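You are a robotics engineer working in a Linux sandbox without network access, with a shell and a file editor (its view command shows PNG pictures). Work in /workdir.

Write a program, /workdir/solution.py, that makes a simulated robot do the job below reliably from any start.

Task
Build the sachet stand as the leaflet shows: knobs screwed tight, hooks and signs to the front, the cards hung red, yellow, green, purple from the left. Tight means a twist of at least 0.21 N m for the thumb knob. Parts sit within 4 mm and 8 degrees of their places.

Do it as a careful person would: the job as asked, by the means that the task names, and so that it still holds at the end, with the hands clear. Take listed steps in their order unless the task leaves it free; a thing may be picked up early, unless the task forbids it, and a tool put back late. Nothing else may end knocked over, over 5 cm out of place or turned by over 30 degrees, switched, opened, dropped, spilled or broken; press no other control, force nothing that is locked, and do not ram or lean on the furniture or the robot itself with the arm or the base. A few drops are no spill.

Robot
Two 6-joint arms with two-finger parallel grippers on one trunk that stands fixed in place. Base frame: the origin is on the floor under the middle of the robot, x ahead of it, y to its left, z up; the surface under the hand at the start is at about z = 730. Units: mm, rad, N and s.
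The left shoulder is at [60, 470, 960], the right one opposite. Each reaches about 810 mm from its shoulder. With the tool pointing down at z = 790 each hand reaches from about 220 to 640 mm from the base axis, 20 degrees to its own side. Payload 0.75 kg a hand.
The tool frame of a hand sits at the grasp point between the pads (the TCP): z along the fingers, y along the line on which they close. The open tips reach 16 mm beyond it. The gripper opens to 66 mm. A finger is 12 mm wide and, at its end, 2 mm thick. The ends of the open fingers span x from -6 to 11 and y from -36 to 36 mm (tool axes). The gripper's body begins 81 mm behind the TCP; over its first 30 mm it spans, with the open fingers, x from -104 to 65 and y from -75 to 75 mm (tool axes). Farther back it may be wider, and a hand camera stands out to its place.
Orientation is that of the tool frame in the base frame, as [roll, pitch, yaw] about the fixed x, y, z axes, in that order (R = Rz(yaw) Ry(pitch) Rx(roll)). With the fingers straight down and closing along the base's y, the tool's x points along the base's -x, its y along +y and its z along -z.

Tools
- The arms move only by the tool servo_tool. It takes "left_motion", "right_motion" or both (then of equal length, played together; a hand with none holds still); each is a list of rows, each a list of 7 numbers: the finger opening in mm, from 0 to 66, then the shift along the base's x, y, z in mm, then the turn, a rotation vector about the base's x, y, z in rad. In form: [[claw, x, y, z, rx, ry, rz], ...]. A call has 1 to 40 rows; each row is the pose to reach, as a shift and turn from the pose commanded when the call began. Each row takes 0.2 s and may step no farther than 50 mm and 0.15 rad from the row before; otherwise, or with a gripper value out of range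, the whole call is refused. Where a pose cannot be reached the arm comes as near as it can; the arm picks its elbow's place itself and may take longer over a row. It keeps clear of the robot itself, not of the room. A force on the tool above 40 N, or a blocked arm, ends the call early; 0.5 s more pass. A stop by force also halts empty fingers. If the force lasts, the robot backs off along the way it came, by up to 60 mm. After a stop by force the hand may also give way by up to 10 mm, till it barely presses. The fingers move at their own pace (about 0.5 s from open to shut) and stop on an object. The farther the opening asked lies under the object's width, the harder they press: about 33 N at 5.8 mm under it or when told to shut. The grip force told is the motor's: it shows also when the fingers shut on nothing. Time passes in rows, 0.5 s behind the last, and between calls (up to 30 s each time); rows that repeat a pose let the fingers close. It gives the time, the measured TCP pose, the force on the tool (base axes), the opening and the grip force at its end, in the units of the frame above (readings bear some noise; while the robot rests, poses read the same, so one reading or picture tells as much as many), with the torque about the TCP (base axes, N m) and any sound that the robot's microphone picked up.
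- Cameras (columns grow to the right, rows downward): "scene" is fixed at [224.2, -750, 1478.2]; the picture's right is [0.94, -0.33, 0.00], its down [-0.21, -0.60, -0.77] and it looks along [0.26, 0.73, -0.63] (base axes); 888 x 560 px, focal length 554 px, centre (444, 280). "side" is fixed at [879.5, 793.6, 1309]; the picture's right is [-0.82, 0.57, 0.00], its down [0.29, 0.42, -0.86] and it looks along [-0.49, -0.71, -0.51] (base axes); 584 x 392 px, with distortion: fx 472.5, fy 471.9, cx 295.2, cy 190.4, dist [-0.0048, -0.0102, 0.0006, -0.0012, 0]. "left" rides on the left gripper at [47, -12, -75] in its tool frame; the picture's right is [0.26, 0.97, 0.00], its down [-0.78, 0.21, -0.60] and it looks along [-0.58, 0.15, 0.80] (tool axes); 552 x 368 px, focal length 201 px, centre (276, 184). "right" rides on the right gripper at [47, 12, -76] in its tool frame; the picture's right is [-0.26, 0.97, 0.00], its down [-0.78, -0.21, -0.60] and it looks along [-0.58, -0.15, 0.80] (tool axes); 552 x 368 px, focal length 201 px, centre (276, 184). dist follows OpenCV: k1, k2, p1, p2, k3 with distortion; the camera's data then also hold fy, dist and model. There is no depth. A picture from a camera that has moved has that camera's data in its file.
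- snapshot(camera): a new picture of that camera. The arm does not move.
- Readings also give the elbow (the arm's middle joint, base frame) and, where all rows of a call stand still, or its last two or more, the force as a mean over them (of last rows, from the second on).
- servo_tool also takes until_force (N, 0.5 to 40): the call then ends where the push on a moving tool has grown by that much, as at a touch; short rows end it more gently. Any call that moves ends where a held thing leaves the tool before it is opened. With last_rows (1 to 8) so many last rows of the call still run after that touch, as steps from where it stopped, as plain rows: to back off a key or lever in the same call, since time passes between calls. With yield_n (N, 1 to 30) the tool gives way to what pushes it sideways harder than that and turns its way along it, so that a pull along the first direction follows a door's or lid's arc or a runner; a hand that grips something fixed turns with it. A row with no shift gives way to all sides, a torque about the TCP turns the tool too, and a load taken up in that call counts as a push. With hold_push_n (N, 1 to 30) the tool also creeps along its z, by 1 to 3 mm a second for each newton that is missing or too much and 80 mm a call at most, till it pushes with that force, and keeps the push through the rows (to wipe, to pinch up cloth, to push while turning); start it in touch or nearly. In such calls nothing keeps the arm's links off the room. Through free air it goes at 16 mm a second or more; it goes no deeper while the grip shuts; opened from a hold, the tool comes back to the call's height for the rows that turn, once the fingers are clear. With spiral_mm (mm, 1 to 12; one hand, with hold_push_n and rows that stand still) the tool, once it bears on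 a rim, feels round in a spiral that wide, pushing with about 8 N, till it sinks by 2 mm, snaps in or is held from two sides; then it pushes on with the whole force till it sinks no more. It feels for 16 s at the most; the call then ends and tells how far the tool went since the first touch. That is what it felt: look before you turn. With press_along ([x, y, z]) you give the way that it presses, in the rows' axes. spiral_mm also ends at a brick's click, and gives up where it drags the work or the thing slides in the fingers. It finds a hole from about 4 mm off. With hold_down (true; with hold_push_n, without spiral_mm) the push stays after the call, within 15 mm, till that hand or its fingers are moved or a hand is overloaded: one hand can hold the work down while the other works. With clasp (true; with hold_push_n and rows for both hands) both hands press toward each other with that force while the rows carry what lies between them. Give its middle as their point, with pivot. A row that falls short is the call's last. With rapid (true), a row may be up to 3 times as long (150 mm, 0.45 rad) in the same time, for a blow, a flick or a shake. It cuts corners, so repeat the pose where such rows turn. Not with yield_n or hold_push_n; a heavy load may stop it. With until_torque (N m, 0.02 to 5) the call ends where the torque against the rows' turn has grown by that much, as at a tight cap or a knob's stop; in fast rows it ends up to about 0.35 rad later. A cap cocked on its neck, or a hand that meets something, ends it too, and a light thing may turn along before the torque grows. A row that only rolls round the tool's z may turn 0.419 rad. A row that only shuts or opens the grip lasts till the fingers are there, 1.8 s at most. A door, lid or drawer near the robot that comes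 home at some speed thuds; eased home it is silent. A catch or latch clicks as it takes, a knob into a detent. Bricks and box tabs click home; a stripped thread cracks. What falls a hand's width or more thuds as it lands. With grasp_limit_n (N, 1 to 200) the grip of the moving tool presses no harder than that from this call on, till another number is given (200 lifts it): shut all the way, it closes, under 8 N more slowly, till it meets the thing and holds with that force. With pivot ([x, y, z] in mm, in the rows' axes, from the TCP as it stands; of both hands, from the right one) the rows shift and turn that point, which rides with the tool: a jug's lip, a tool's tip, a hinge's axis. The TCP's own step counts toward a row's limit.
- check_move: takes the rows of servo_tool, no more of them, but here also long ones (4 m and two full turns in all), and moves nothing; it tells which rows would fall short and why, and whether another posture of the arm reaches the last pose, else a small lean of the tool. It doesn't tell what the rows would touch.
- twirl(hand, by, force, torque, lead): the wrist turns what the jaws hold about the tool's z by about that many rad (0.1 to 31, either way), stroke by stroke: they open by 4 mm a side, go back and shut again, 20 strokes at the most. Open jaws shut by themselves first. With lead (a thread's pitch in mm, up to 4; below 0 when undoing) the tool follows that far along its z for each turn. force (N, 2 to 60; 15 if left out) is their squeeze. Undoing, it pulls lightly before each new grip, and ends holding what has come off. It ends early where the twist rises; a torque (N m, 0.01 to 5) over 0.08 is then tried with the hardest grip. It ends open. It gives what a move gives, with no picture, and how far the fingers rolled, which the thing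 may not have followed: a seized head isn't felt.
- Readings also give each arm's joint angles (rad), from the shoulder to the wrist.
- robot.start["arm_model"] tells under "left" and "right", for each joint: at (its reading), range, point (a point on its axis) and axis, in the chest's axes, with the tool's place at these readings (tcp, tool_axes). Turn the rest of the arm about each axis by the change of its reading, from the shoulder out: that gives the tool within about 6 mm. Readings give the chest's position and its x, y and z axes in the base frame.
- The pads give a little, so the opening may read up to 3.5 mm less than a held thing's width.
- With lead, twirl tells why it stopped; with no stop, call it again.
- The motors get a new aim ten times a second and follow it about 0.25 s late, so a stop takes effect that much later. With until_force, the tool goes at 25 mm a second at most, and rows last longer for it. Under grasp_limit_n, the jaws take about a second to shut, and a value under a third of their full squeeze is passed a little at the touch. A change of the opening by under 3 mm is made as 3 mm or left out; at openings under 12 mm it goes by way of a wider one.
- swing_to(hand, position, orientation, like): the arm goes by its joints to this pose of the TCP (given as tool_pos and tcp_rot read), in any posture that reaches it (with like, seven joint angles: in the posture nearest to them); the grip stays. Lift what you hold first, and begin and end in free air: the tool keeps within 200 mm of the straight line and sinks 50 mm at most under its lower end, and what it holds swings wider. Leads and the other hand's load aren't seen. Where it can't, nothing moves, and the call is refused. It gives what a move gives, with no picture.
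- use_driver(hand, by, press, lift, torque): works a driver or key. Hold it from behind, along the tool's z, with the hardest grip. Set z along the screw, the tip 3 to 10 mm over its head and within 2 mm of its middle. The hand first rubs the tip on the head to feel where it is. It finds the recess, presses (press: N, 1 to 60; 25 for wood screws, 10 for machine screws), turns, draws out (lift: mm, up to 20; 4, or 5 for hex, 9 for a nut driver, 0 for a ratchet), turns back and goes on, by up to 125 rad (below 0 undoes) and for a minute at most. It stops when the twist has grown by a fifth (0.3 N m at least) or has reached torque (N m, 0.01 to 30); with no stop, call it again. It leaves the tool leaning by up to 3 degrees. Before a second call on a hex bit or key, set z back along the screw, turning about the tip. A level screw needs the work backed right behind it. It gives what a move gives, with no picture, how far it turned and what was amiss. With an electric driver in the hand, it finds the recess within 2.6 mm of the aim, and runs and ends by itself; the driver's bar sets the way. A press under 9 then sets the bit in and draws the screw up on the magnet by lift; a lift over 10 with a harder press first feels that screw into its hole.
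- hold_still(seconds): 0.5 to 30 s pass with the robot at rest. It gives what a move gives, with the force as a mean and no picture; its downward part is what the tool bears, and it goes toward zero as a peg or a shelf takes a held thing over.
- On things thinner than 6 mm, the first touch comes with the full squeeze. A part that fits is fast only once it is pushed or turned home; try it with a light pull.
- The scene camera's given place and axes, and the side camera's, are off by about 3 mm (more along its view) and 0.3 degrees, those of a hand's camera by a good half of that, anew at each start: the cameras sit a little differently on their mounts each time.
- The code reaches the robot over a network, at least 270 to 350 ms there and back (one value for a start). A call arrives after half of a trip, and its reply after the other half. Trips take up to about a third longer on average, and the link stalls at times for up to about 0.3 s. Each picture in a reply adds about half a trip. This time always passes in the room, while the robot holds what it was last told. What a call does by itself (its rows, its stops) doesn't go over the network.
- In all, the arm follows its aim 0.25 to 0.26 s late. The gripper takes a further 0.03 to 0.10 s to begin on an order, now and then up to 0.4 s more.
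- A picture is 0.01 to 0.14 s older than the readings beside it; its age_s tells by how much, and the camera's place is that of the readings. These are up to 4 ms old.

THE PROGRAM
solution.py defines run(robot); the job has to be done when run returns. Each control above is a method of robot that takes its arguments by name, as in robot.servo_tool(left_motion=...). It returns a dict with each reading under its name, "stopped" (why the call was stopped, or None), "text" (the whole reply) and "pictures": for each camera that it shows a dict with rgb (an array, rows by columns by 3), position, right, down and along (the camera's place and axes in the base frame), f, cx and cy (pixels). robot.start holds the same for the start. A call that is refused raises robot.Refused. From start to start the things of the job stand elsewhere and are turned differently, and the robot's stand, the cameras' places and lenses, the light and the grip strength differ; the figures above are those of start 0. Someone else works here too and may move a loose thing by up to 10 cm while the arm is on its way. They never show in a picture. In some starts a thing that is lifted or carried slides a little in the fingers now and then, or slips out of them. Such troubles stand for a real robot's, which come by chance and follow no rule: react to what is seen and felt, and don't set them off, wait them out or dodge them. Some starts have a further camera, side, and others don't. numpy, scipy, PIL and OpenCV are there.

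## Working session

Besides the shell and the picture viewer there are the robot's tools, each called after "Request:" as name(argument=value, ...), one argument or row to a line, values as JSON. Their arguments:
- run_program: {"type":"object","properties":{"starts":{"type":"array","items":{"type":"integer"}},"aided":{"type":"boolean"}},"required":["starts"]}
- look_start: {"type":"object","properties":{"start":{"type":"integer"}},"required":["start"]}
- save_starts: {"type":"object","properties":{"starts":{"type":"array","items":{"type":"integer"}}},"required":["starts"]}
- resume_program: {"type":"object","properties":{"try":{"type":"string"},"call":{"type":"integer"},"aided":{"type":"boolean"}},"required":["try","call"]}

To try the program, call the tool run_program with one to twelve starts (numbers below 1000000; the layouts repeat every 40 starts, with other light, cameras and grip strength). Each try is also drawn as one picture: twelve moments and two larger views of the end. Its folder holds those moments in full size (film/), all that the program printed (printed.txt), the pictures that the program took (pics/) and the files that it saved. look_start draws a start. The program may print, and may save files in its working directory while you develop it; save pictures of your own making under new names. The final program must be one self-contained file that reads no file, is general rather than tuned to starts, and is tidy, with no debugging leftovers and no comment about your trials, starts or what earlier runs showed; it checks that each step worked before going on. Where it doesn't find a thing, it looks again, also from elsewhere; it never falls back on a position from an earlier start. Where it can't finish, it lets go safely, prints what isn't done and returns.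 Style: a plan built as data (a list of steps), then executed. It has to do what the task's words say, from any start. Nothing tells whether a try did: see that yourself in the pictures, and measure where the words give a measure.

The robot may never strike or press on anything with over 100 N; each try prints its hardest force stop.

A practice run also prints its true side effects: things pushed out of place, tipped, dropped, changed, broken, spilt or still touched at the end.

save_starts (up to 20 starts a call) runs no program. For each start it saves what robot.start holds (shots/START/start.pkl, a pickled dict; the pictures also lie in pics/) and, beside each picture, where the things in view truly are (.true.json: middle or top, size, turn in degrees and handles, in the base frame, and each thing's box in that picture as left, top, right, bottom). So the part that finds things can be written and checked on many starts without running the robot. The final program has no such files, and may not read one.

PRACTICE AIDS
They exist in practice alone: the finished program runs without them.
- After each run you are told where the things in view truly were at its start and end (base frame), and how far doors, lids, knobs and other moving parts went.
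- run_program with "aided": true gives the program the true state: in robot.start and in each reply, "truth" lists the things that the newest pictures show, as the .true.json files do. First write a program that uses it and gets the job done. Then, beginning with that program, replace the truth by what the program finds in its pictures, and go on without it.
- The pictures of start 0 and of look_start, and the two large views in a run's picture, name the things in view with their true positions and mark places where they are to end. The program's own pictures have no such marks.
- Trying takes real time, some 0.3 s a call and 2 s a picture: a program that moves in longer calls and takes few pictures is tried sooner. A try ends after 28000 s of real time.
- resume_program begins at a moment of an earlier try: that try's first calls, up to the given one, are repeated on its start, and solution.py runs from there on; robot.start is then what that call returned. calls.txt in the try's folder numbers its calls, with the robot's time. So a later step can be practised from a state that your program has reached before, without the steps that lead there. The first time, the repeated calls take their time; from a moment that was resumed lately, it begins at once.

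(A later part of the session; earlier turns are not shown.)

```bash
cd /workdir; cat src/e_picture.py src/f_estimate.py
```

```text
# ---------------------------------------------------------------- pictures

DIRECTIONS = 12


def ramp(x, low, high):
    return np.clip((x - low) / (high - low), 0, 1)


def grey_level(rgb):
    """The colour that the neutral, well lit parts of a picture have."""
    pixels = cv2.blur(rgb, (5, 5))[::3, ::3].reshape(-1, 3).astype(float) + 1
    bright = pixels.mean(1)
    pixels = pixels[(bright > np.percentile(bright, 55)) & (bright < np.percentile(bright, 96))]
    cast = np.zeros(2)
    for limit in (0.22, 0.12, 0.08):
        tint = np.log(pixels[:, [0, 2]] / pixels[:, [1]])
        near = norm(tint - cast, axis=1) < limit
        if near.sum() > 50:
            cast = np.median(tint[near], 0)
    return np.exp([cast[0], 0, cast[1]]) * np.percentile(pixels[:, 1], 70)


class Picture:
    """One picture, with its colours told apart and its edges at hand."""

    def __init__(self, name, data, grey):
        self.name, self.f = name, data["f"]
        self.centre = np.array([data["cx"], data["cy"]]) - 0.5
        rgb = np.ascontiguousarray(data["rgb"][..., :3])
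        if "dist" in data:
            given = np.array([[data["f"], 0, self.centre[0]], [0, data.get("fy", self.f), self.centre[1]], [0, 0, 1]])
            plain = np.array([[self.f, 0, self.centre[0]], [0, self.f, self.centre[1]], [0, 0, 1]])
            rgb = cv2.undistort(rgb, given, np.array(data["dist"], float), None, plain)
        self.rgb = rgb
        self.size = np.array(rgb.shape[1::-1])
        self.colour = (rgb / grey).astype(np.float32)
        self.tone = cv2.GaussianBlur((self.colour + 0.12) ** 0.6, (0, 0), 0.6)
        self.blocked = np.zeros(rgb.shape[:2], np.uint8)
        self.maps, self.distances, self.edges = {}, {}, None
        grain = np.abs(self.tone[2:, 2:] - self.tone[:-2, 2:])[::3, ::3]
        self.noise = max(float(np.percentile(norm(grain, axis=2), 45)), 0.006)

    def project(self, points):
        """Points in the camera's frame to pixels."""
        return points[..., :2] / np.maximum(points[..., 2:], 1.0) * self.f + self.centre

    def rays(self, pixels):
        pixels = np.asarray(pixels, float)
        return np.concatenate([(pixels - self.centre) / self.f, np.ones_like(pixels[..., :1])], -1)

    def material(self, name):
        """How much each pixel looks like that material, from 0 to 1."""
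        if name not in self.maps:
            if "tints" not in self.maps:
                soft = np.log(cv2.GaussianBlur(self.colour, (0, 0), 0.9) + 0.05)
                light = cv2.GaussianBlur(self.colour.max(2), (0, 0), 0.7)
                self.maps["tints"] = soft[..., 0] - soft[..., 1], soft[..., 2] - soft[..., 1], light
            r, b, light = self.maps["tints"]
            self.maps[name] = {
                "any": lambda: np.ones_like(r),
                "blue": lambda: ramp(b - r, 0.15, 0.3) * ramp(-r, 0.02, 0.09) * ramp(b, 0.04, 0.11),
                "wood": lambda: ramp(r - b, 0.2, 0.36) * ramp(r, 0.02, 0.08) * ramp(-r, -0.5, -0.38)
                * ramp(-b, 0.05, 0.15) * ramp(b, -0.95, -0.7),
                "dark": lambda: ramp(-light, -0.68, -0.48) * ramp(-np.abs(r - b), -0.55, -0.3),
                "white": lambda: ramp(light, 0.6, 0.95) * ramp(-np.abs(r - b), -0.3, -0.15),
                "red": lambda: ramp(r, 0.27, 0.42) * ramp(r + b, 0.05, 0.2) * ramp(-b, -0.18, -0.06),
                "yellow": lambda: ramp(-b, 0.35, 0.5) * ramp(-b - 2.4 * r, -0.05, 0.1) * ramp(r, -0.1, 0),
                "green": lambda: ramp(-r, 0.04, 0.13) * ramp(-b, 0.08, 0.2),
                "purple": lambda: ramp(r, 0.04, 0.12) * ramp(b, 0.03, 0.12),
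                "steel": lambda: ramp(light, 0.3, 0.5) * ramp(-np.abs(r - b), -0.36, -0.2),
            }[name]().astype(np.float32)
        return self.maps[name]

    def edge_distance(self, material, direction):
        """The distance to the nearest edge that has the material on the side of that direction."""
        if self.edges is None:
            soft = cv2.GaussianBlur(self.tone, (0, 0), 0.7)
            gx, gy = (cv2.Sobel(soft, cv2.CV_32F, *order, scale=1000 / 4) for order in ((1, 0), (0, 1)))
            level = 1000 * (0.022 + 1.1 * self.noise)
            rows, cols = np.nonzero(cv2.Canny(gx.astype(np.int16), gy.astype(np.int16), 0.6 * level, level, L2gradient=True))
            gx, gy = gx[rows, cols], gy[rows, cols]
            self.edges = rows, cols, 0.5 * np.arctan2(2 * (gx * gy).sum(1), (gx * gx - gy * gy).sum(1))
        key = material, direction % (DIRECTIONS // 2) if material == "any" else direction
        if key not in self.distances:
            rows, cols, angles = self.edges
            a = direction * 2 * np.pi / DIRECTIONS
            keep = (np.abs(np.cos(angles - a)) > 0.9) & (self.blocked[rows, cols] == 0)
            pixels, step = np.c_[cols, rows][keep], np.array([np.cos(a), np.sin(a)])
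            if material != "any" and len(pixels):
                near = self.material(material)
                pixels = pixels[np.maximum(sample(near, pixels + 1.5 * step), sample(near, pixels + 3 * step)) > 0.4]
            free = np.ones(self.blocked.shape, np.uint8)
            free[pixels[:, 1], pixels[:, 0]] = 0
            self.distances[key] = (np.minimum(cv2.distanceTransform(free, cv2.DIST_L2, 3), 63) * 4).astype(np.uint8)
        return self.distances[key]


def sample(image, pixels):
    """The image at these (column, row) places, interpolated."""
    pixels = np.asarray(pixels, np.float32)
    count = pixels[..., 0].size
    padded = np.zeros((-(-count // 1000) * 1000 or 1000, 2), np.float32)
    padded[:count] = pixels.reshape(-1, 2)
    values = cv2.remap(image, padded.reshape(-1, 1000, 2), None, cv2.INTER_LINEAR, borderMode=cv2.BORDER_REPLICATE)
    return values.reshape(len(padded), -1)[:count].reshape(pixels.shape[:-1] + image.shape[2:])


# ---------------------------------------------------------------- the estimate of where everything is

def spread(shift, tilt, lift=None, spin=None):
    """Standard deviations of a pose (mm and degrees): along and about x and y, then along and about z."""
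    lift, spin = shift if lift is None else lift, tilt if spin is None else spin
    return np.array([shift, shift, lift, rad(tilt), rad(tilt), rad(spin)])


@dataclass
class Frame:
    parent: str
    columns: slice
    base: np.ndarray
    shape: Shape = None
    shown: bool = True


@dataclass
class Sighting:
    """The edge samples of one thing that a picture can show."""
    name: str
    points: np.ndarray
    tangents: np.ndarray
    sides: np.ndarray
    outline: np.ndarray
    materials: np.ndarray
    weights: np.ndarray
    edges: np.ndarray

    def only(self, index):
        return Sighting(self.name, *(column[index] for column in list(vars(self).values())[1:]))


def facing(picture, name, shape, T):
    """A shape's edge samples, three pixels apart, that stand out when it has this pose in the camera's frame."""
    S = shape.samples
    points, tangents = apply(T, S[:, :3]), S[:, 3:6] @ T[:3, :3].T
    bulge = unit(np.cross(tangents, points)) * S[:, 13:14]
    points = points + bulge
    pixels = picture.project(points)
    along = picture.project(points + tangents) - pixels
    normals = unit(along[:, ::-1] * [1, -1])
    widths = [((picture.project(points + 0.02 * (S[:, k:k + 3] @ T[:3, :3].T - 2 * bulge)) - pixels) * normals).sum(1) * 50
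              for k in (6, 9)]
    narrow, wide = np.sort(np.abs(widths), 0)
    outline = (widths[0] * widths[1] > 0) | (narrow < 0.3)
    keep = np.diff(np.floor(np.cumsum(np.minimum(norm(along, axis=1) / 3, 1))), prepend=0) > 0
    return Sighting(name, apply(inv(T), points), S[:, 3:6], np.sign(widths[0] + widths[1]), outline, S[:, 12].astype(int),
                    S[:, 14], S[:, 15].astype(int)).only(keep & np.where(outline, wide > 1.0, narrow > 3.0))


def edge_numbers(sightings):
    return np.unique(np.concatenate([1000 * i + s.edges for i, s in enumerate(sightings)]), return_inverse=True)[1]


def edge_bias(picture, depth):
    """The variance in pixels of the error that all samples of one edge share."""
    return 0.3 ** 2 + (0.22 * picture.f / depth) ** 2


@dataclass
class Fit:
    """What a picture says: the correction, what remains unsure, and the share of each thing's edges that was found."""
    step: np.ndarray = None
    shrink: np.ndarray = None
    surprise: float = 0.0
    support: dict = field(default_factory=dict)
    counts: dict = field(default_factory=dict)

    @property
    def share(self):
        return sum(self.support[n] * c for n, c in self.counts.items()) / max(1, sum(self.counts.values()))

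    @property
    def merit(self):
        return self.share - 0.002 * self.surprise ** 2


class Estimate:
    """A tree of frames with one joint covariance, corrected by fitting the things' edges to pictures."""

    def __init__(self):
        self.frames, self.arms = {}, {}
        self.P = np.zeros((0, 0))
        self.random = np.random.default_rng(0)

    def grow(self, sigma):
        n = len(self.P)
        self.P = np.pad(self.P, (0, len(sigma)))
        self.P[n:, n:] = np.diag(np.square(sigma))
        return slice(n, n + len(sigma))

    def put(self, name, parent, base, sigma, shape=None):
        """Sets a frame down afresh, forgetting what was known about it."""
        if name not in self.frames:
            self.frames[name] = Frame(parent, self.grow(sigma), base.copy(), shape)
            return
        frame = self.frames[name]
        frame.parent, frame.base, frame.shape, frame.shown = parent, base.copy(), shape or frame.shape, True
        self.P[frame.columns] = self.P[:, frame.columns] = 0
        self.loosen(name, sigma)

    def loosen(self, name, sigma, about=np.eye(4)):
        """Adds doubt about a frame, given in the axes of another pose in that frame."""
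        c, A = self.frames[name].columns, adjoint(about)
        self.P[c, c] += A @ np.diag(np.square(sigma)) @ A.T

    def pose(self, name, step=None):
        if name is None:
            return np.eye(4)
        if name in self.arms:
            return self.arms[name].true_pose(step)
        frame = self.frames[name]
        T = self.pose(frame.parent, step) @ frame.base
        return T if step is None else T @ pose(step[frame.columns][:3], turn(step[frame.columns][3:]))

    def relative(self, name, to):
        return inv(self.pose(to)) @ self.pose(name)

    def twists(self, name):
        """How each unknown moves a frame, as twists in the base frame."""
        S = np.zeros((6, len(self.P)))
        while name is not None:
            if name in self.arms:
                S[:, self.arms[name].columns] = self.arms[name].twists()
                break
            S[:, self.frames[name].columns] = adjoint(self.pose(name))
            name = self.frames[name].parent
        return S

    def doubt(self, name, to, at=(0, 0, 0)):
        """The covariance of a frame's point and turn against another frame, in base axes."""
        A = adjoint(pose(-apply(self.pose(name), at))) @ (self.twists(name) - self.twists(to))
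        return A @ self.P @ A.T

    def attach(self, name, parent):
        """From now on the frame rides on another parent."""
        frame = self.frames[name]
        A = np.eye(len(self.P))
        A[frame.columns] = adjoint(inv(self.pose(name))) @ (self.twists(name) - self.twists(parent))
        frame.base, frame.parent = self.relative(name, parent), parent
        self.P = A @ self.P @ A.T

    def ride(self, name, camera):
        """A thing that was just found in a picture shares that camera's doubt, but for its height and its tilt."""
        c, A = self.frames[name].columns, np.eye(len(self.P))
        T, eye, S = self.pose(name), self.pose(camera)[:3, 3], self.twists(camera)
        move, ray = S[:3] + np.cross(S[3:].T, T[:3, 3]).T, T[:3, 3] - eye
        level = np.vstack([move - np.outer(ray / ray[2], move[2]), np.outer(Z, S[5])])
        A[c] += adjoint(pose(R=T[:3, :3].T)) @ level
        self.P = A @ self.P @ A.T

    def save(self):
        return self.P.copy(), {n: replace(f) for n, f in self.frames.items()}, [arm.errors.copy() for arm in self.arms.values()]

    def restore(self, saved):
        self.P, self.frames = saved[0].copy(), {n: replace(f) for n, f in saved[1].items()}
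        for arm, errors in zip(self.arms.values(), saved[2]):
            arm.errors = errors.copy()

    def accept(self, fit):
        for frame in self.frames.values():
            frame.base = frame.base @ pose(fit.step[frame.columns][:3], turn(fit.step[frame.columns][3:]))
        for arm in self.arms.values():
            arm.errors += fit.step[arm.columns]
        self.P = self.P - fit.shrink
        self.P = (self.P + self.P.T) / 2

    def observe(self, A, misfit, sigma):
        """Takes in a direct measurement: A times the unknowns equals the misfit."""
        gain = self.P @ A.T @ np.linalg.inv(A @ self.P @ A.T + np.diag(np.square(sigma)))
        self.accept(Fit(gain @ misfit, gain @ A @ self.P))

    def visible(self, picture, name, points, step=None, skin=0.25):
        """Which of a thing's points lie in the picture, hidden neither by an arm nor by a thing; and their pixels."""
        eye = self.pose(picture.name, step)
        points = apply(inv(eye) @ self.pose(name, step), points)
        pixels = picture.project(points)
        index = np.flatnonzero((points[:, 2] > 12) & np.all((pixels > 4) & (pixels < picture.size - 5), 1))
        cells = np.round(pixels[index]).astype(int)
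        index = index[picture.blocked[cells[:, 1], cells[:, 0]] == 0]
        index = index[~hidden(eye[:3, 3], apply(eye, points[index]), BEAM.solids)]
        for other, frame in self.frames.items():
            if frame.shape and frame.shown and frame.shape.solids and len(index):
                back = inv(self.pose(other, step)) @ eye
                index = index[~hidden(back[:3, 3], apply(back, points[index]), frame.shape.solids, skin)]
        return index, pixels[index]

    def sighting(self, picture, name, step=None):
        s = facing(picture, name, self.frames[name].shape, inv(self.pose(picture.name, step)) @ self.pose(name, step))
        return s.only(self.visible(picture, name, s.points, step)[0])

    def likeness(self, picture, name, step=None):
        """For each of a thing's spots that the picture shows, how much it has the colour that it should."""
        spots = self.frames[name].shape.turned_to((inv(self.pose(name, step)) @ self.pose(picture.name, step))[:3, 3])
        index, pixels = self.visible(picture, name, spots[:, :3], step, 2.1)
        return np.array([sample(picture.material(MATERIALS[int(m)]), pixel[None])[0] for m, pixel in zip(spots[index, 6], pixels)])

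    def project(self, picture, sightings, step, moves):
        """Pixels, inward normals, depths and the pixels' derivatives for all samples."""
        eye, out = inv(self.pose(picture.name, step)), []
        for s in sightings:
            T = eye @ self.pose(s.name, step)
            p = apply(T, s.points)
            pixels = picture.project(p)
            normals = unit((picture.project(p + s.tangents @ T[:3, :3].T) - pixels)[:, ::-1] * [1, -1]) * s.sides[:, None]
            move = moves[s.name]
            dp = move[:3] + np.cross(move[3:].T, p[:, None, :]).transpose(0, 2, 1)
            depth = np.maximum(p[:, 2], 5)[:, None, None]
            out.append((pixels, normals, depth.ravel(), picture.f / depth * (dp[:, :2] - p[:, :2, None] / depth * dp[:, 2:])))
        return [np.concatenate(column) for column in zip(*out)]

    def fit(self, picture, names, effort=1.0):
        """Searches the picture, as widely as the doubt asks, for the things' edges. Changes nothing."""
        sightings = [s for s in (self.sighting(picture, n) for n in names) if len(s.points)]
        if sum(len(s.points) for s in sightings) < 8:
            return Fit(np.zeros(len(self.P)), 0 * self.P, 0.0, dict.fromkeys(names, 0.0), dict.fromkeys(names, 0))
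        own, back = self.twists(picture.name), adjoint(inv(self.pose(picture.name)))
        A = {n: back @ (self.twists(n) - own) for n in names}
        stack = np.vstack([a * np.repeat([1, 100], 3)[:, None] for a in A.values()])
        values, vectors = np.linalg.eigh(stack @ self.P @ stack.T)
        gain = self.P @ stack.T @ (vectors[:, values > 1e-4] / np.sqrt(values[values > 1e-4]))
        moves = {n: a @ gain for n, a in A.items()}
        guesses = self.search(picture, sightings, gain, moves, effort)
        fits = [self.refine(picture, names, gain, moves, z) for z in guesses]
        return max(fits, key=lambda fit: fit.merit)

    def forecast(self, picture, names):
        """The covariance that a picture would leave if it showed the things' edges where they are expected."""
        sightings, back = [self.sighting(picture, n) for n in names], adjoint(inv(self.pose(picture.name)))
        moves = {n: back @ (self.twists(n) - self.twists(picture.name)) for n in names}
        _, normals, depth, J = self.project(picture, sightings, None, moves)
        J, edge = np.einsum("ni,nik->nk", normals, J), edge_numbers(sightings)
        trust = np.concatenate([s.weights * np.where(s.outline, 1, 0.3) for s in sightings])
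        w = trust / (1 + edge_bias(picture, depth) * np.bincount(edge, minlength=1)[edge])
        return np.linalg.solve(np.eye(len(self.P)) + self.P @ (J.T * w) @ J, self.P)

    def search(self, picture, sightings, gain, moves, effort):
        """A coarse search by distance to like edges; gives the best few distinct guesses."""
        size = gain.shape[1]
        pixels, normals, _, J = self.project(picture, sightings, None, moves)
        materials = np.concatenate([s.materials for s in sightings])
        weights = np.concatenate([s.weights * np.where(s.outline, 1, 0.4) for s in sightings])
        some = self.random.permutation(len(pixels))[:260]
        pixels, normals, J, materials, weights = (a[some] for a in (pixels, normals, J, materials, weights))
        across = np.einsum("ni,nik->nk", normals, J)
        values, axes = np.linalg.eigh(across.T @ across / len(some))
        reach = np.sqrt(np.maximum(values, 0))
        if size == 0 or reach.max() < 0.8:
            return [np.zeros(size)]
        axes, reach = axes[:, reach > 0.25], reach[reach > 0.25]
        bins = np.round(np.arctan2(normals[:, 1], normals[:, 0]) * DIRECTIONS / (2 * np.pi)).astype(int) % DIRECTIONS
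        keys, layer = np.unique(np.c_[materials, bins], axis=0, return_inverse=True)
        layers = np.stack([picture.edge_distance(MATERIALS[m], b) for m, b in keys])
        layers = np.pad(np.where(picture.blocked > 0, 254, np.minimum(layers, 250)), ((0, 0), (1, 1), (1, 1)), constant_values=254)
        (width, height), layer = picture.size + 2, layer.ravel()
        slopes = (J @ axes).astype(np.float32)

        def score(zs, scale):
            if len(zs) > 1500:
                return np.concatenate([score(half, scale) for half in np.array_split(zs, 2)])
            z = zs.astype(np.float32)
            u = np.clip(pixels[:, 0] + 1.5 + z @ slopes[:, 0].T, 0, width - 1).astype(np.int32)
            v = np.clip(pixels[:, 1] + 1.5 + z @ slopes[:, 1].T, 0, height - 1).astype(np.int32)
            table = np.exp(-0.5 * (np.arange(256) / 4 / scale) ** 2).astype(np.float32)
            table[254] = 0.25
            return table[layers.ravel()[(layer * height + v) * width + u]] @ weights / weights.sum() - 0.004 * (zs ** 2).sum(1)

        def leaders(zs, scores, apart, most):
            chosen, order = [], np.argsort(-scores)[:400]
            while len(order) and len(chosen) < most:
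                chosen.append(order[0])
                order = order[norm((zs[order] - zs[order[0]]) * reach, axis=1) > apart]
            return zs[chosen], scores[chosen]

        scale = float(np.clip(norm(reach) / 3.5, 1.5, 9))
        count = int(effort * np.clip(150 * np.prod(np.maximum(1.6 * reach / scale, 1)), 300, 5000))
        zs = np.vstack([np.zeros(len(reach)), 1.35 * self.random.standard_normal((count, len(reach)))])
        zs, scores = leaders(zs, score(zs, scale), scale, 24)
        while True:
            for shrink in (0.9, 0.5):
                jumps = self.random.standard_normal((len(zs), 36, len(reach))) * np.minimum(shrink * scale / reach, 0.7)
                jumps[:, 0] = 0
                tries = zs[:, None] + jumps
                scores = score(tries.reshape(-1, len(reach)), scale).reshape(len(zs), -1)
                zs, scores = tries[np.arange(len(zs)), scores.argmax(1)], scores.max(1)
            if scale <= 1.5:
                break
            zs, scores = leaders(zs, scores, 0.7 * scale, max(8, len(zs) * 2 // 3))
            scale = max(1.5, scale * 0.62)
        zs, scores = leaders(zs, scores, 2.0, 3)
        return [axes @ z for z, s in zip(zs, scores) if s > scores[0] - 0.08]

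    @staticmethod
    def match(picture, pixels, normals, materials, scale):
        """For each sample, the offset along its normal to the likeliest edge, and how clear that edge is."""
        span = int(2 * min(2.5 * scale, 8)) + 3
        offsets = np.arange(-span - 2, span + 3) / 2
        line = pixels[:, None] + offsets[:, None] * normals[:, None]
        sideways = (normals[:, ::-1] * [1, -1])[:, None]
        tones = sum(sample(picture.tone, line + k * sideways) for k in (-2.2, -0.75, 0.75, 2.2)) / 4
        strength = norm(tones[:, 3:-1] - tones[:, 1:-3], axis=2) + norm(tones[:, 4:] - tones[:, :-4], axis=2) / 2
        offsets, line = offsets[2:-2], line[:, 2:-2]
        likeness = np.ones_like(strength)
        for m in set(materials) - {0}:
            rows = materials == m
            near = picture.material(MATERIALS[m])
            likeness[rows] = np.maximum(*(sample(near, line[rows] + k * normals[rows, None]) for k in (1.5, 3.0)))
        before, peak, after = strength[:, :-2], strength[:, 1:-1], strength[:, 2:]
        clear = ramp(peak, 0.008 + 0.55 * picture.noise, 0.03 + 1.6 * picture.noise) * (0.3 + 0.7 * likeness[:, 1:-1])
        clear *= (peak >= before) & (peak > after)
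        merit = clear * np.sqrt(peak) * np.exp(-0.5 * (offsets[1:-1] / (1.3 * scale)) ** 2)
        best = np.arange(len(pixels)), merit.argmax(1)
        curve = np.minimum(before[best] - 2 * peak[best] + after[best], -1e-9)
        return offsets[1:-1][best[1]] + np.clip(0.25 * (before[best] - after[best]) / curve, -0.25, 0.25), clear[best]

    def refine(self, picture, names, gain, moves, z):
        """Gauss-Newton on the edges found near the guess."""
        size = len(z)
        sightings = [self.sighting(picture, n, gain @ z) for n in names]
        counts = {s.name: len(s.points) for s in sightings}
        if sum(counts.values()) < 8:
            return Fit(0 * gain @ z, 0 * self.P, 0.0, dict.fromkeys(names, 0.0), counts)
        materials, trust = (np.concatenate([getattr(s, k) for s in sightings]) for k in ("materials", "weights"))
        owner = np.repeat(np.arange(len(names)), list(counts.values()))
        edge = edge_numbers(sightings)
        for scale in (2.5, 1.8, 1.3, 1.0, 0.9):
            pixels, normals, depth, J = self.project(picture, sightings, gain @ z, moves)
            offsets, clear = self.match(picture, pixels, normals, materials, scale)
            J = np.einsum("ni,nik->nk", normals, J)
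            bias = edge_bias(picture, depth)
            width = np.sqrt((0.8 * scale) ** 2 + bias)
            change = np.zeros(size)
            for _ in range(3):
                rest = offsets - J @ change
                good = clear / (1 + (rest / width) ** 2) ** 2
                w = trust * good / (0.5 ** 2 + 0.5 * bias * np.bincount(edge, good)[edge])
                H = np.eye(size) + (J * w[:, None]).T @ J
                change = np.linalg.solve(H, J.T @ (w * offsets) - z)
            z = z + change
        found = (np.abs(offsets - J @ change) < 1.2 * width) * np.minimum(1.5 * clear, 1)
        support = {n: float(found[owner == i] @ trust[owner == i] / max(trust[owner == i].sum(), 1e-9)) for i, n in enumerate(names)}
        return Fit(gain @ z, gain @ (np.eye(size) - np.linalg.inv(H)) @ gain.T, float(norm(z)), support, counts)
```

```bash
cd /workdir; cat src/g_arm.py src/h_cell.py
```

```text
# ---------------------------------------------------------------- one arm: its errors and its friction

OFFSET_DOUBT = rad([1.3, 1.3, 1.6, 3, 3, 3])
FLEX_DOUBT = rad([0, 1.0, 1.0, 0.8, 0.8, 0])
WANDER = rad([0.22, 0.22, 0.28, 0.5, 0.5, 0.5])
USUAL_FRICTION = rad([[0, 0, 0.15, 0], [0, 0, 0.3, 0.8], [0, 0, 0.2, 0.2], [0, 0, 0.15, 0], [0, 0, 0.17, 0], [0, 0, 0.1, 0]])
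FRICTION_DOUBT = rad([[.04, 0, .07, 0], [.15, .8, .15, .5], [.12, .5, .1, .15], [.06, .25, .07, 0], [.08, .25, .07, 0], [.05, 0, .05, 0]])
SLIP = rad(0.17)
STIFFNESS = 1000.0 * np.array([150, 140, 150, 55, 60, 14])


def read_pose(reading, hand):
    return pose(reading[hand + "_tool_pos"], Rotation.from_euler("xyz", reading[hand + "_tcp_rot"]).as_matrix())


def camera_pose(data):
    return pose(data["position"], Rotation.from_matrix(np.c_[data["right"], data["down"], data["along"]]).as_matrix())


class Arm:
    """The readings q are off from the true joint angles by errors that the pictures bring to light.

    A moving joint comes to rest short of its command by its sag, plus or minus its play. Both have a fixed part and
    one that grows with the load, and all four are learnt.
    """

    def __init__(self, hand, estimate, start):
        self.hand, self.tool, self.estimate = hand, hand + " tool", estimate
        self.columns = estimate.grow(np.r_[OFFSET_DOUBT, FLEX_DOUBT, WANDER, 1.5, 1.5, 1.5])
        self.errors = np.zeros(21)
        estimate.arms[self.tool] = self
        self.q, self.load = None, None
        self.read(start)
        self.command, self.in_step = read_pose(start, hand), False
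        self.opening, self.held, self.grasp = min(self.gap, 66.0), None, 0.0
        self.friction, self.friction_doubt = USUAL_FRICTION.copy(), np.array([np.diag(d ** 2) for d in FRICTION_DOUBT])
        self.doubt_sag(0.6)

    def read(self, reading):
        angles = np.array(reading[self.hand + "_joint angles"])[[0, 1, 3, 4, 5, 6]]
        other = inverse(self.hand, read_pose(reading, self.hand))
        self.note(angles + (other - angles) / 2 * (np.abs(other - angles).max() < 0.01))
        self.gap, self.squeeze = reading[self.hand + "_finger_gap"], reading[self.hand + "_grasp_force"]
        self.force = np.array(reading[self.hand + "_wrist_force"])
        self.twist = -read_pose(reading, self.hand)[:3, 2] @ reading[self.hand + "_torque"]

    def note(self, q):
        """Takes a new reading; the farther the joints went, the less is known of their passing errors."""
        if self.q is not None:
            way = np.abs(q - self.q)
            keep = np.exp(-(way.sum() / 6 + way) / 1.2 - 0.04 * np.minimum(way / rad(0.5), 1) - 0.002)
            rows, P = slice(self.columns.start + 12, self.columns.start + 18), self.estimate.P
            P[rows] *= keep[:, None]
            P[:, rows] *= keep
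            P[rows, rows] += np.diag(WANDER ** 2 * (1 - keep ** 2))
            self.errors[12:18] *= keep
        self.q, self.load = q, gravity_load(self.hand, q)

    def deviation(self, load, errors):
        return errors[:6] + errors[6:12] * load + errors[12:18]

    def true_pose(self, step=None):
        errors = self.errors if step is None else self.errors + step[self.columns]
        return shifted(forward(self.hand, self.q + self.deviation(self.load, errors)), errors[18:])

    def twists(self):
        J = jacobian(self.hand, self.q + self.deviation(self.load, self.errors), -self.errors[18:])
        return np.hstack([J, J * self.load, J, np.eye(6)[:, :3]])

    def solve(self, T):
        """The readings at which the tool truly has this pose."""
        q = inverse(self.hand, shifted(T, -self.errors[18:]))
        return q - self.deviation(gravity_load(self.hand, q), self.errors)

    def pose_at(self, q):
        return shifted(forward(self.hand, q + self.deviation(gravity_load(self.hand, q), self.errors)), self.errors[18:])

    def boxes(self, q, gap):
        """The room that the arm truly takes at these readings; the gripper's boxes come first."""
        upper, fore, tool = links(self.hand, q + self.deviation(self.load, self.errors))[:3]
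        parts = [placed(tool, gripper_boxes(gap)), placed(fore, FOREARM_BOXES), placed(upper, UPPER_ARM_BOXES)]
        if self.held:
            parts.append(placed(tool @ self.estimate.relative(self.held, self.tool), SHAPES[self.held].boxes))
        return placed(pose(self.errors[18:]), np.concatenate(parts))

    def lead(self, q, way=0.0):
        """How far beyond these readings the command must lie for joints that go this way; for no way, to hold still."""
        load = gravity_load(self.hand, q)
        sag, loaded_sag, play, loaded_play = self.friction.T
        return sag + loaded_sag * load + way * np.maximum(play + loaded_play * np.abs(load), rad(0.04))

    def pressing(self, point, force):
        """What to add to the joint commands for a point of the tool to press with this force."""
        return jacobian(self.hand, self.q, apply(forward(self.hand, self.q), point))[:3].T @ force / STIFFNESS

    def doubt_sag(self, degrees):
        """Forgets the fixed part of the sag, which also stands for any error in the command that is on record."""
        self.friction[:, 0], self.friction_doubt[:, 0], self.friction_doubt[:, :, 0] = 0, 0, 0
        self.friction_doubt[:, 0, 0] = FRICTION_DOUBT[:, 0] ** 2 + rad(degrees) ** 2

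    def commands(self, path):
        """Joint commands under which the readings follow a path, and the way each joint was going at its end."""
        commands, way = [], np.zeros(6)
        steps = np.diff(path, axis=0, prepend=[self.q])
        moving = np.abs(steps).sum(0) > 0.6 * SLIP
        for q, step in zip(path, steps):
            way = np.where(moving & (np.abs(step) > 1e-5), np.sign(step), way)
            commands.append(q + self.lead(q, way))
        return commands, way

    def learn(self, before, command, way):
        """Corrects the friction figures by where a free move came to rest."""
        travel = self.q - before
        way = np.where((way == 0) & (np.abs(travel) > 0.4 * SLIP), np.sign(travel), way)
        drift = min(np.abs(travel).sum(), 1) * (1 if self.in_step else 5) + 0.15
        for j in range(6):
            C = self.friction_doubt[j] + np.diag([drift * FRICTION_DOUBT[j, 0], 0, 0.2 * FRICTION_DOUBT[j, 2], 0]) ** 2
            a = np.array([1, self.load[j], way[j], way[j] * abs(self.load[j])])
            misfit = command[j] - self.q[j] - a @ self.friction[j]
            if way[j] and (abs(travel[j]) > 0.4 * SLIP or misfit * way[j] > 0):
                gain = C @ a / (a @ C @ a + SLIP ** 2)
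                self.friction[j] += gain * np.clip(misfit, -rad(2), rad(2))
                C = C - np.outer(gain, a @ C)
            self.friction_doubt[j] = C
        if self.in_step:
            self.friction[:, 0] = np.clip(self.friction[:, 0], -2 * FRICTION_DOUBT[:, 0], 2 * FRICTION_DOUBT[:, 0])

    def fewest_joints(self, T, point, tolerance):
        """Readings that bring the tool near a close pose. Each joint that moves slips a little, so few are moved.

        The tolerance is a matrix that scales the misfit of the point and of the turn to one.
        """
        now = self.true_pose()
        wanted = tolerance @ np.r_[apply(T, point) - apply(now, point), difference(now, T)[1]]
        J = tolerance @ jacobian(self.hand, self.q, apply(forward(self.hand, self.q), point))
        best, least = np.zeros(6), wanted @ wanted
        for code in range(1, 64):
            chosen = np.array([code >> j & 1 for j in range(6)], bool)
            step = np.zeros(6)
            step[chosen] = np.linalg.solve(J[:, chosen].T @ J[:, chosen] + 1e-3 * np.eye(chosen.sum()), J[:, chosen].T @ wanted)
            cost = np.sum((wanted - J @ step) ** 2) + SLIP ** 2 * np.sum(J[:, chosen] ** 2)
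            if cost < least and np.abs(step[chosen]).min() > 0.8 * SLIP:
                best, least = step, cost
        return self.q + best, float(np.sqrt(wanted @ wanted))


# ---------------------------------------------------------------- moving and looking

class Trouble(Exception):
    """A step did not go as it should."""


class NoWay(Trouble):
    """An arm cannot get somewhere."""


class Lost(Trouble):
    """A thing is not where it was taken to be."""

    def __init__(self, name, how="is not where it was"):
        super().__init__(f"the {name} {how}")
        self.name = name


def tolerance(across, along, tilt, spin=None, axis=Z):
    """A matrix that scales a misfit to one: mm across and along an axis, degrees away from it and about it."""
    lengthwise = np.outer(unit(axis), unit(axis))
    crosswise, out = np.eye(3) - lengthwise, np.zeros((6, 6))
    out[:3, :3] = crosswise / across + lengthwise / along
    out[3:, 3:] = crosswise / rad(tilt) + lengthwise / rad(tilt if spin is None else spin)
    return out


def between(A, B, share, point=(0, 0, 0)):
    """A pose on the way from A to B, along which a point that rides with them goes straight."""
    R = turn(share * difference(A, B)[1]) @ A[:3, :3]
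    return pose((1 - share) * apply(A, point) + share * apply(B, point) - R @ np.asarray(point, float), R)


class Cell:
    """The robot, and the estimate of it and of the things around it."""

    def __init__(self, robot):
        self.robot, self.estimate = robot, Estimate()
        self.arms = {hand: Arm(hand, self.estimate, robot.start) for hand in HANDS}
        self.grey, self.fixed, self.views, self.unsurveyed = {}, np.zeros((0, 5, 3)), [], set(TRAYS)
        self.random = np.random.default_rng(1)
        for camera, data in robot.start["pictures"].items():
            self.grey[camera] = grey_level(data["rgb"])
            if camera in HANDS:
                self.calibrate(self.arms[camera], data)
            else:
                self.estimate.put(camera, None, camera_pose(data), spread(2.5, 0.25, 4.5))

    def calibrate(self, arm, data):
        """Finds where a hand's camera sits from the outline of that hand's fingers."""
        self.estimate.put(arm.hand, arm.tool, inv(arm.command) @ camera_pose(data), spread(1.6, 0.2, 2.3))
        self.estimate.put("fingers", arm.tool, np.eye(4), spread(0.15, 0.05), fingers_shape(arm.gap))
        fit = self.estimate.fit(Picture(arm.hand, data, self.grey[arm.hand]), ["fingers"])
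        if fit.share > 0.6:
            self.estimate.accept(fit)
        self.estimate.frames["fingers"].shape = None

    def pose(self, name):
        return self.estimate.pose(name)

    def things(self):
        return [name for name, frame in self.estimate.frames.items() if frame.shape and frame.shown]

    # ------------------------------------------------------------ commands

    def call(self, control, **arguments):
        reply = getattr(self.robot, control)(**arguments)
        for arm in self.arms.values():
            arm.read(reply)
        for hand, arm in self.arms.items():
            if arm.held and arm.opening == 0 and arm.gap < 0.4 * arm.grasp:
                self.lose_step(hand)
                raise Lost(self.release(hand, None), "slipped out of the fingers")
        return reply

    def release(self, hand, parent):
        arm = self.arms[hand]
        name, arm.held = arm.held, None
        self.estimate.attach(name, parent)
        return name

    def send(self, hand, commands, **options):
        """Plays joint commands, one a row; steps that are too long for a row are divided. Tells why it stopped early."""
        arm, poses = self.arms[hand], []
        for q in commands:
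            last, T = poses[-1] if poses else arm.command, forward(hand, q)
            shift, swing = difference(last, T)
            count = int(max(norm(shift) / 48, norm(swing) / 0.145)) + 1
            poses += [between(last, T, (i + 1) / count) for i in range(count)]
        for first in range(0, len(poses), 40):
            part = poses[first:first + 40]
            rows = [[float(v) for v in np.r_[(arm.opening, *difference(arm.command, T))]] for T in part]
            reply = self.call("servo_tool", **{hand + "_motion": rows}, **options)
            arm.command = part[-1]
            if reply["stopped"] or "out of reach" in reply["text"]:
                self.lose_step(hand)
                return reply["stopped"] or "it fell short"
        return None

    def lose_step(self, hand):
        """After a call that moved the command by itself, takes it to lie where the arm rests."""
        arm = self.arms[hand]
        arm.doubt_sag(1.0)
        arm.command, arm.in_step = forward(hand, arm.q), False

    def regain_step(self, hand):
        """Sets the command anew as a whole pose, the one that holds the arm where it is."""
        arm = self.arms[hand]
        sag = arm.lead(arm.q) - arm.friction[:, 0]
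        T = forward(hand, arm.q + sag)
        try:
            self.call("swing_to", hand=hand, position=T[:3, 3].tolist(), like=np.insert(arm.q, 2, 0).tolist(),
                      orientation=Rotation.from_matrix(T[:3, :3]).as_euler("xyz").tolist())
        except self.robot.Refused:
            return
        arm.command, arm.in_step = T, True
        arm.doubt_sag(0)

    def follow(self, hand, path):
        """Moves the readings along a path through free air, then eases the command so that the joints do not creep."""
        arm = self.arms[hand]
        before, (commands, way) = arm.q, arm.commands(path)
        stopped = self.send(hand, [*commands, commands[-1], commands[-1], path[-1] + arm.lead(path[-1])])
        if stopped:
            raise Trouble(f"the {hand} arm was stopped: {stopped}")
        arm.learn(before, commands[-1], way)

    def urge(self, hand, path, extra=0.0):
        """Follows a path as far as what the tool touches allows; the extra is added to the commands and stays."""
        commands = list(np.array(self.arms[hand].commands(path)[0]) + extra)
        return self.send(hand, commands + commands[-1:])

    def rest(self, hand, rows=1, **options):
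        """Commands the arm to where it is, so that it presses on nothing; the fingers go to their opening."""
        arm = self.arms[hand]
        return self.send(hand, [arm.q + arm.lead(arm.q)] * rows, **options)

    def fingers(self, hand, opening, **options):
        arm = self.arms[hand]
        arm.opening = opening
        self.call("servo_tool", **{hand + "_motion": [[float(opening), 0, 0, 0, 0, 0, 0]] * 2}, **options)
        return arm.gap

    def roll(self, hand, angle, **options):
        """Turns the tool about its own axis by the wrist's last joint alone. Tells why it stopped early."""
        arm = self.arms[hand]
        count = int(abs(angle) / (0.4 if arm.in_step else 0.14)) + 1
        rows = [[float(v) for v in np.r_[arm.opening, 0, 0, 0, angle * (i + 1) / count * arm.command[:3, 2]]] for i in range(count)]
        reply = self.call("servo_tool", **{hand + "_motion": (rows + rows[-1:])[:40]}, **options)
        arm.command = arm.command @ pose(R=Rz(angle * min(40 / count, 1)))
        if reply["stopped"]:
            self.lose_step(hand)
        return reply["stopped"]

    def line(self, hand, T, pace=12.0, point=(0, 0, 0)):
        """Readings along the straight way to a true pose, pace mm apart."""
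        arm = self.arms[hand]
        now = arm.true_pose()
        count = int(max(norm(apply(T, point) - apply(now, point)) / pace, norm(difference(now, T)[1]) / (0.006 * pace))) + 1
        path = [arm.solve(between(now, T, (i + 1) / count, point)) for i in range(count)]
        if min(map(joint_room, path)) < -0.02 or np.abs(np.diff([arm.q, *path], axis=0)).max() > 0.6:
            raise NoWay(f"the {hand} arm cannot go straight there")
        return path

    def slide(self, hand, T, pace=12.0, point=(0, 0, 0)):
        self.follow(hand, self.line(hand, T, pace, point))

    def settle(self, hand, T, within, point=(0, 0, 0), tries=5):
        """Nudges the tool toward a close pose until its misfit is within the tolerance; gives the misfit that is left."""
        arm = self.arms[hand]
        for attempt in range(tries + 1):
            q, misfit = arm.fewest_joints(T, point, within)
            if misfit < 1 or attempt == tries or np.array_equal(q, arm.q):
                return misfit
            count = int(np.abs(q - arm.q).max() / rad(2.5)) + 1
            self.follow(hand, np.linspace(arm.q, q, count + 1)[1:])

    # ------------------------------------------------------------ keeping clear

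    def obstacles(self, hand, ignore=()):
        other = self.arms[OTHER[hand]]
        skip = {*ignore, self.arms[hand].held, other.held}
        parts = [placed(self.pose(n), SHAPES[n].boxes) for n in self.things() if n not in skip]
        parts += [placed(self.pose(n), FULL_RACKS[n]) for n in self.things() if n in self.unsurveyed]
        return np.concatenate([TRUNK, self.fixed, *parts, *([] if other.hand in skip else [other.boxes(other.q, other.gap)])])

    def clearance(self, hand, path, obstacles, gap=None):
        """The least distance from the obstacles at each point of a path."""
        arm = self.arms[hand]
        boxes = np.concatenate([arm.boxes(q, arm.gap if gap is None else gap) for q in path])
        return separation(boxes, obstacles).reshape(len(path), -1).min(1)

    def route(self, hand, goal):
        """Corners of a short way in joint space that keeps its distance, less so near ends that lie closer than that."""
        arm, obstacles, nodes, verdicts = self.arms[hand], self.obstacles(hand), [self.arms[hand].q, goal], {}
        tips, room = np.array([forward(hand, q)[:3, 3] for q in nodes]), self.clearance(hand, nodes, obstacles)

        def clear(path):
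            away = norm(np.array([forward(hand, q)[:3, 3] for q in path])[:, None] - tips, axis=2)
            needed = np.minimum((np.minimum(room - 2, 15) + 0.12 * np.maximum(away - 15, 0)).min(1), margin)
            return bool(np.all(self.clearance(hand, path, obstacles) >= needed))

        def passable(i, j):
            if (i, j) not in verdicts:
                path = np.linspace(nodes[i], nodes[j], int(lengths[i, j] / 25) + 2)
                verdicts[i, j] = verdicts[j, i] = all(clear(path[k::4]) for k in (2, 0, 1, 3))
                lengths[i, j] = lengths[j, i] = lengths[i, j] * verdicts[i, j]
            return verdicts[i, j]

        def detour():
            q = nodes[0] + np.clip(self.random.uniform(-1, 2), 0, 1) * (goal - nodes[0])
            T = arm.pose_at(self.random.choice(nodes) if self.random.random() < 0.3 else q)
            ways = [Z, -T[:3, 2], *(self.random.normal(size=(2, 3)) * 0.7 + Z + unit((shoulder(hand) - T[:3, 3]) * [1, 1, 0]) / 2)]
            return arm.solve(shifted(T, 320 / 12 ** self.random.random() * unit(self.random.choice(ways))))

        for margin in (22, 22, 22, 16, 12):
            verdicts = {leg: verdict for leg, verdict in verdicts.items() if verdict or margin == 22}
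            lengths = np.abs(np.array(nodes)[:, None] - nodes) @ [600, 600, 450, 200, 200, 120] + 80
            for leg in verdicts:
                lengths[leg] *= verdicts[leg]
            while (toward := dijkstra(lengths, indices=1, return_predecessors=True)[1])[0] >= 0:
                way = [0]
                while way[-1] != 1:
                    way.append(toward[way[-1]])
                if all(passable(*leg) for leg in sorted(zip(way, way[1:]), key=min)):
                    return [nodes[i] for i in way[1:]]
            nodes += [q for q in (detour() for _ in range(70)) if joint_room(q) > 0.02 and clear([q])]
        raise NoWay(f"no clear way for the {hand} arm")

    def travel(self, hand, T, pace=40.0):
        """Takes the tool to a true pose by a clear way."""
        arm = self.arms[hand]
        goal = arm.solve(T)
        if joint_room(goal) < 0:
            raise NoWay(f"the {hand} arm does not reach there")
        if not arm.in_step and self.clearance(hand, [arm.q], self.obstacles(hand))[0] > 20:
            self.regain_step(hand)
        path = [arm.q]
        for corner in self.route(hand, goal):
            a, b = path[-1], corner
            if np.abs(b - a).max() > 1e-6:
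                dense = np.array([forward(hand, q) for q in np.linspace(a, b, 9)])
                steps = np.array([list(map(norm, difference(A, B))) for A, B in zip(dense, dense[1:])]).sum(0)
                count = int(1.25 * max(steps[0] / pace, steps[1] / (0.0033 * pace))) + 1
                share = np.linspace(0, 1, count + 1)[1:]
                path += list(a + np.outer(share - 0.12 * np.sin(2 * np.pi * share), b - a))
        self.follow(hand, path[1:] or [goal])

    # ------------------------------------------------------------ pictures

    def snap(self, camera):
        return self.picture(camera, self.robot.snapshot(camera=camera)["pictures"][camera])

    def picture(self, camera, data):
        return self.masked(Picture(camera, data, self.grey[camera]))

    def masked(self, picture):
        """The picture with the arms blocked out."""
        camera, eye, picture.blocked = picture.name, inv(self.pose(picture.name)), 0 * picture.blocked
        for hand, arm in self.arms.items():
            if hand == camera:
                hulls = [apply(arm.true_pose(), (np.array(h) + [0, arm.gap / 2, 0]) * [1, s, 1]) for h in FINGER_OUTLINES for s in (-1, 1)]
            else:
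                boxes = arm.boxes(arm.q, arm.gap)[:len(gripper_boxes(0)) + 3]
                boxes[:, 4] += 2
                hulls = corners(boxes)
            for hull in hulls:
                points = apply(eye, hull)
                if hand == camera or points[:, 2].min() > 10:
                    pixels = np.clip(picture.project(points), -9e3, 9e3).astype(np.int32)
                    cv2.fillConvexPoly(picture.blocked, cv2.convexHull(pixels), 1)
        picture.blocked = cv2.dilate(picture.blocked, np.ones((7, 7), np.uint8))
        return picture

    def look(self, camera, names, picture=None, least=0.45):
        """Fits the named things to a picture; those that it bears out correct the estimate. Gives the fit."""
        picture = picture or self.snap(camera)
        first = self.estimate.fit(picture, names)
        if first.merit < 0.6:
            first = max(first, self.estimate.fit(picture, names, 4), key=lambda fit: fit.merit)
        fit = first
        for _ in range(2):
            good = [n for n in fit.counts if fit.counts[n] >= 5 and fit.support[n] >= least]
            if len(good) == sum(count >= 5 for count in fit.counts.values()) or not good:
                break
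            fit = self.estimate.fit(picture, good)
        if good and fit.merit > 0.51:
            self.estimate.accept(fit)
        return Fit(fit.step, fit.shrink, fit.surprise, {**first.support, **fit.support}, {**first.counts, **fit.counts})
```

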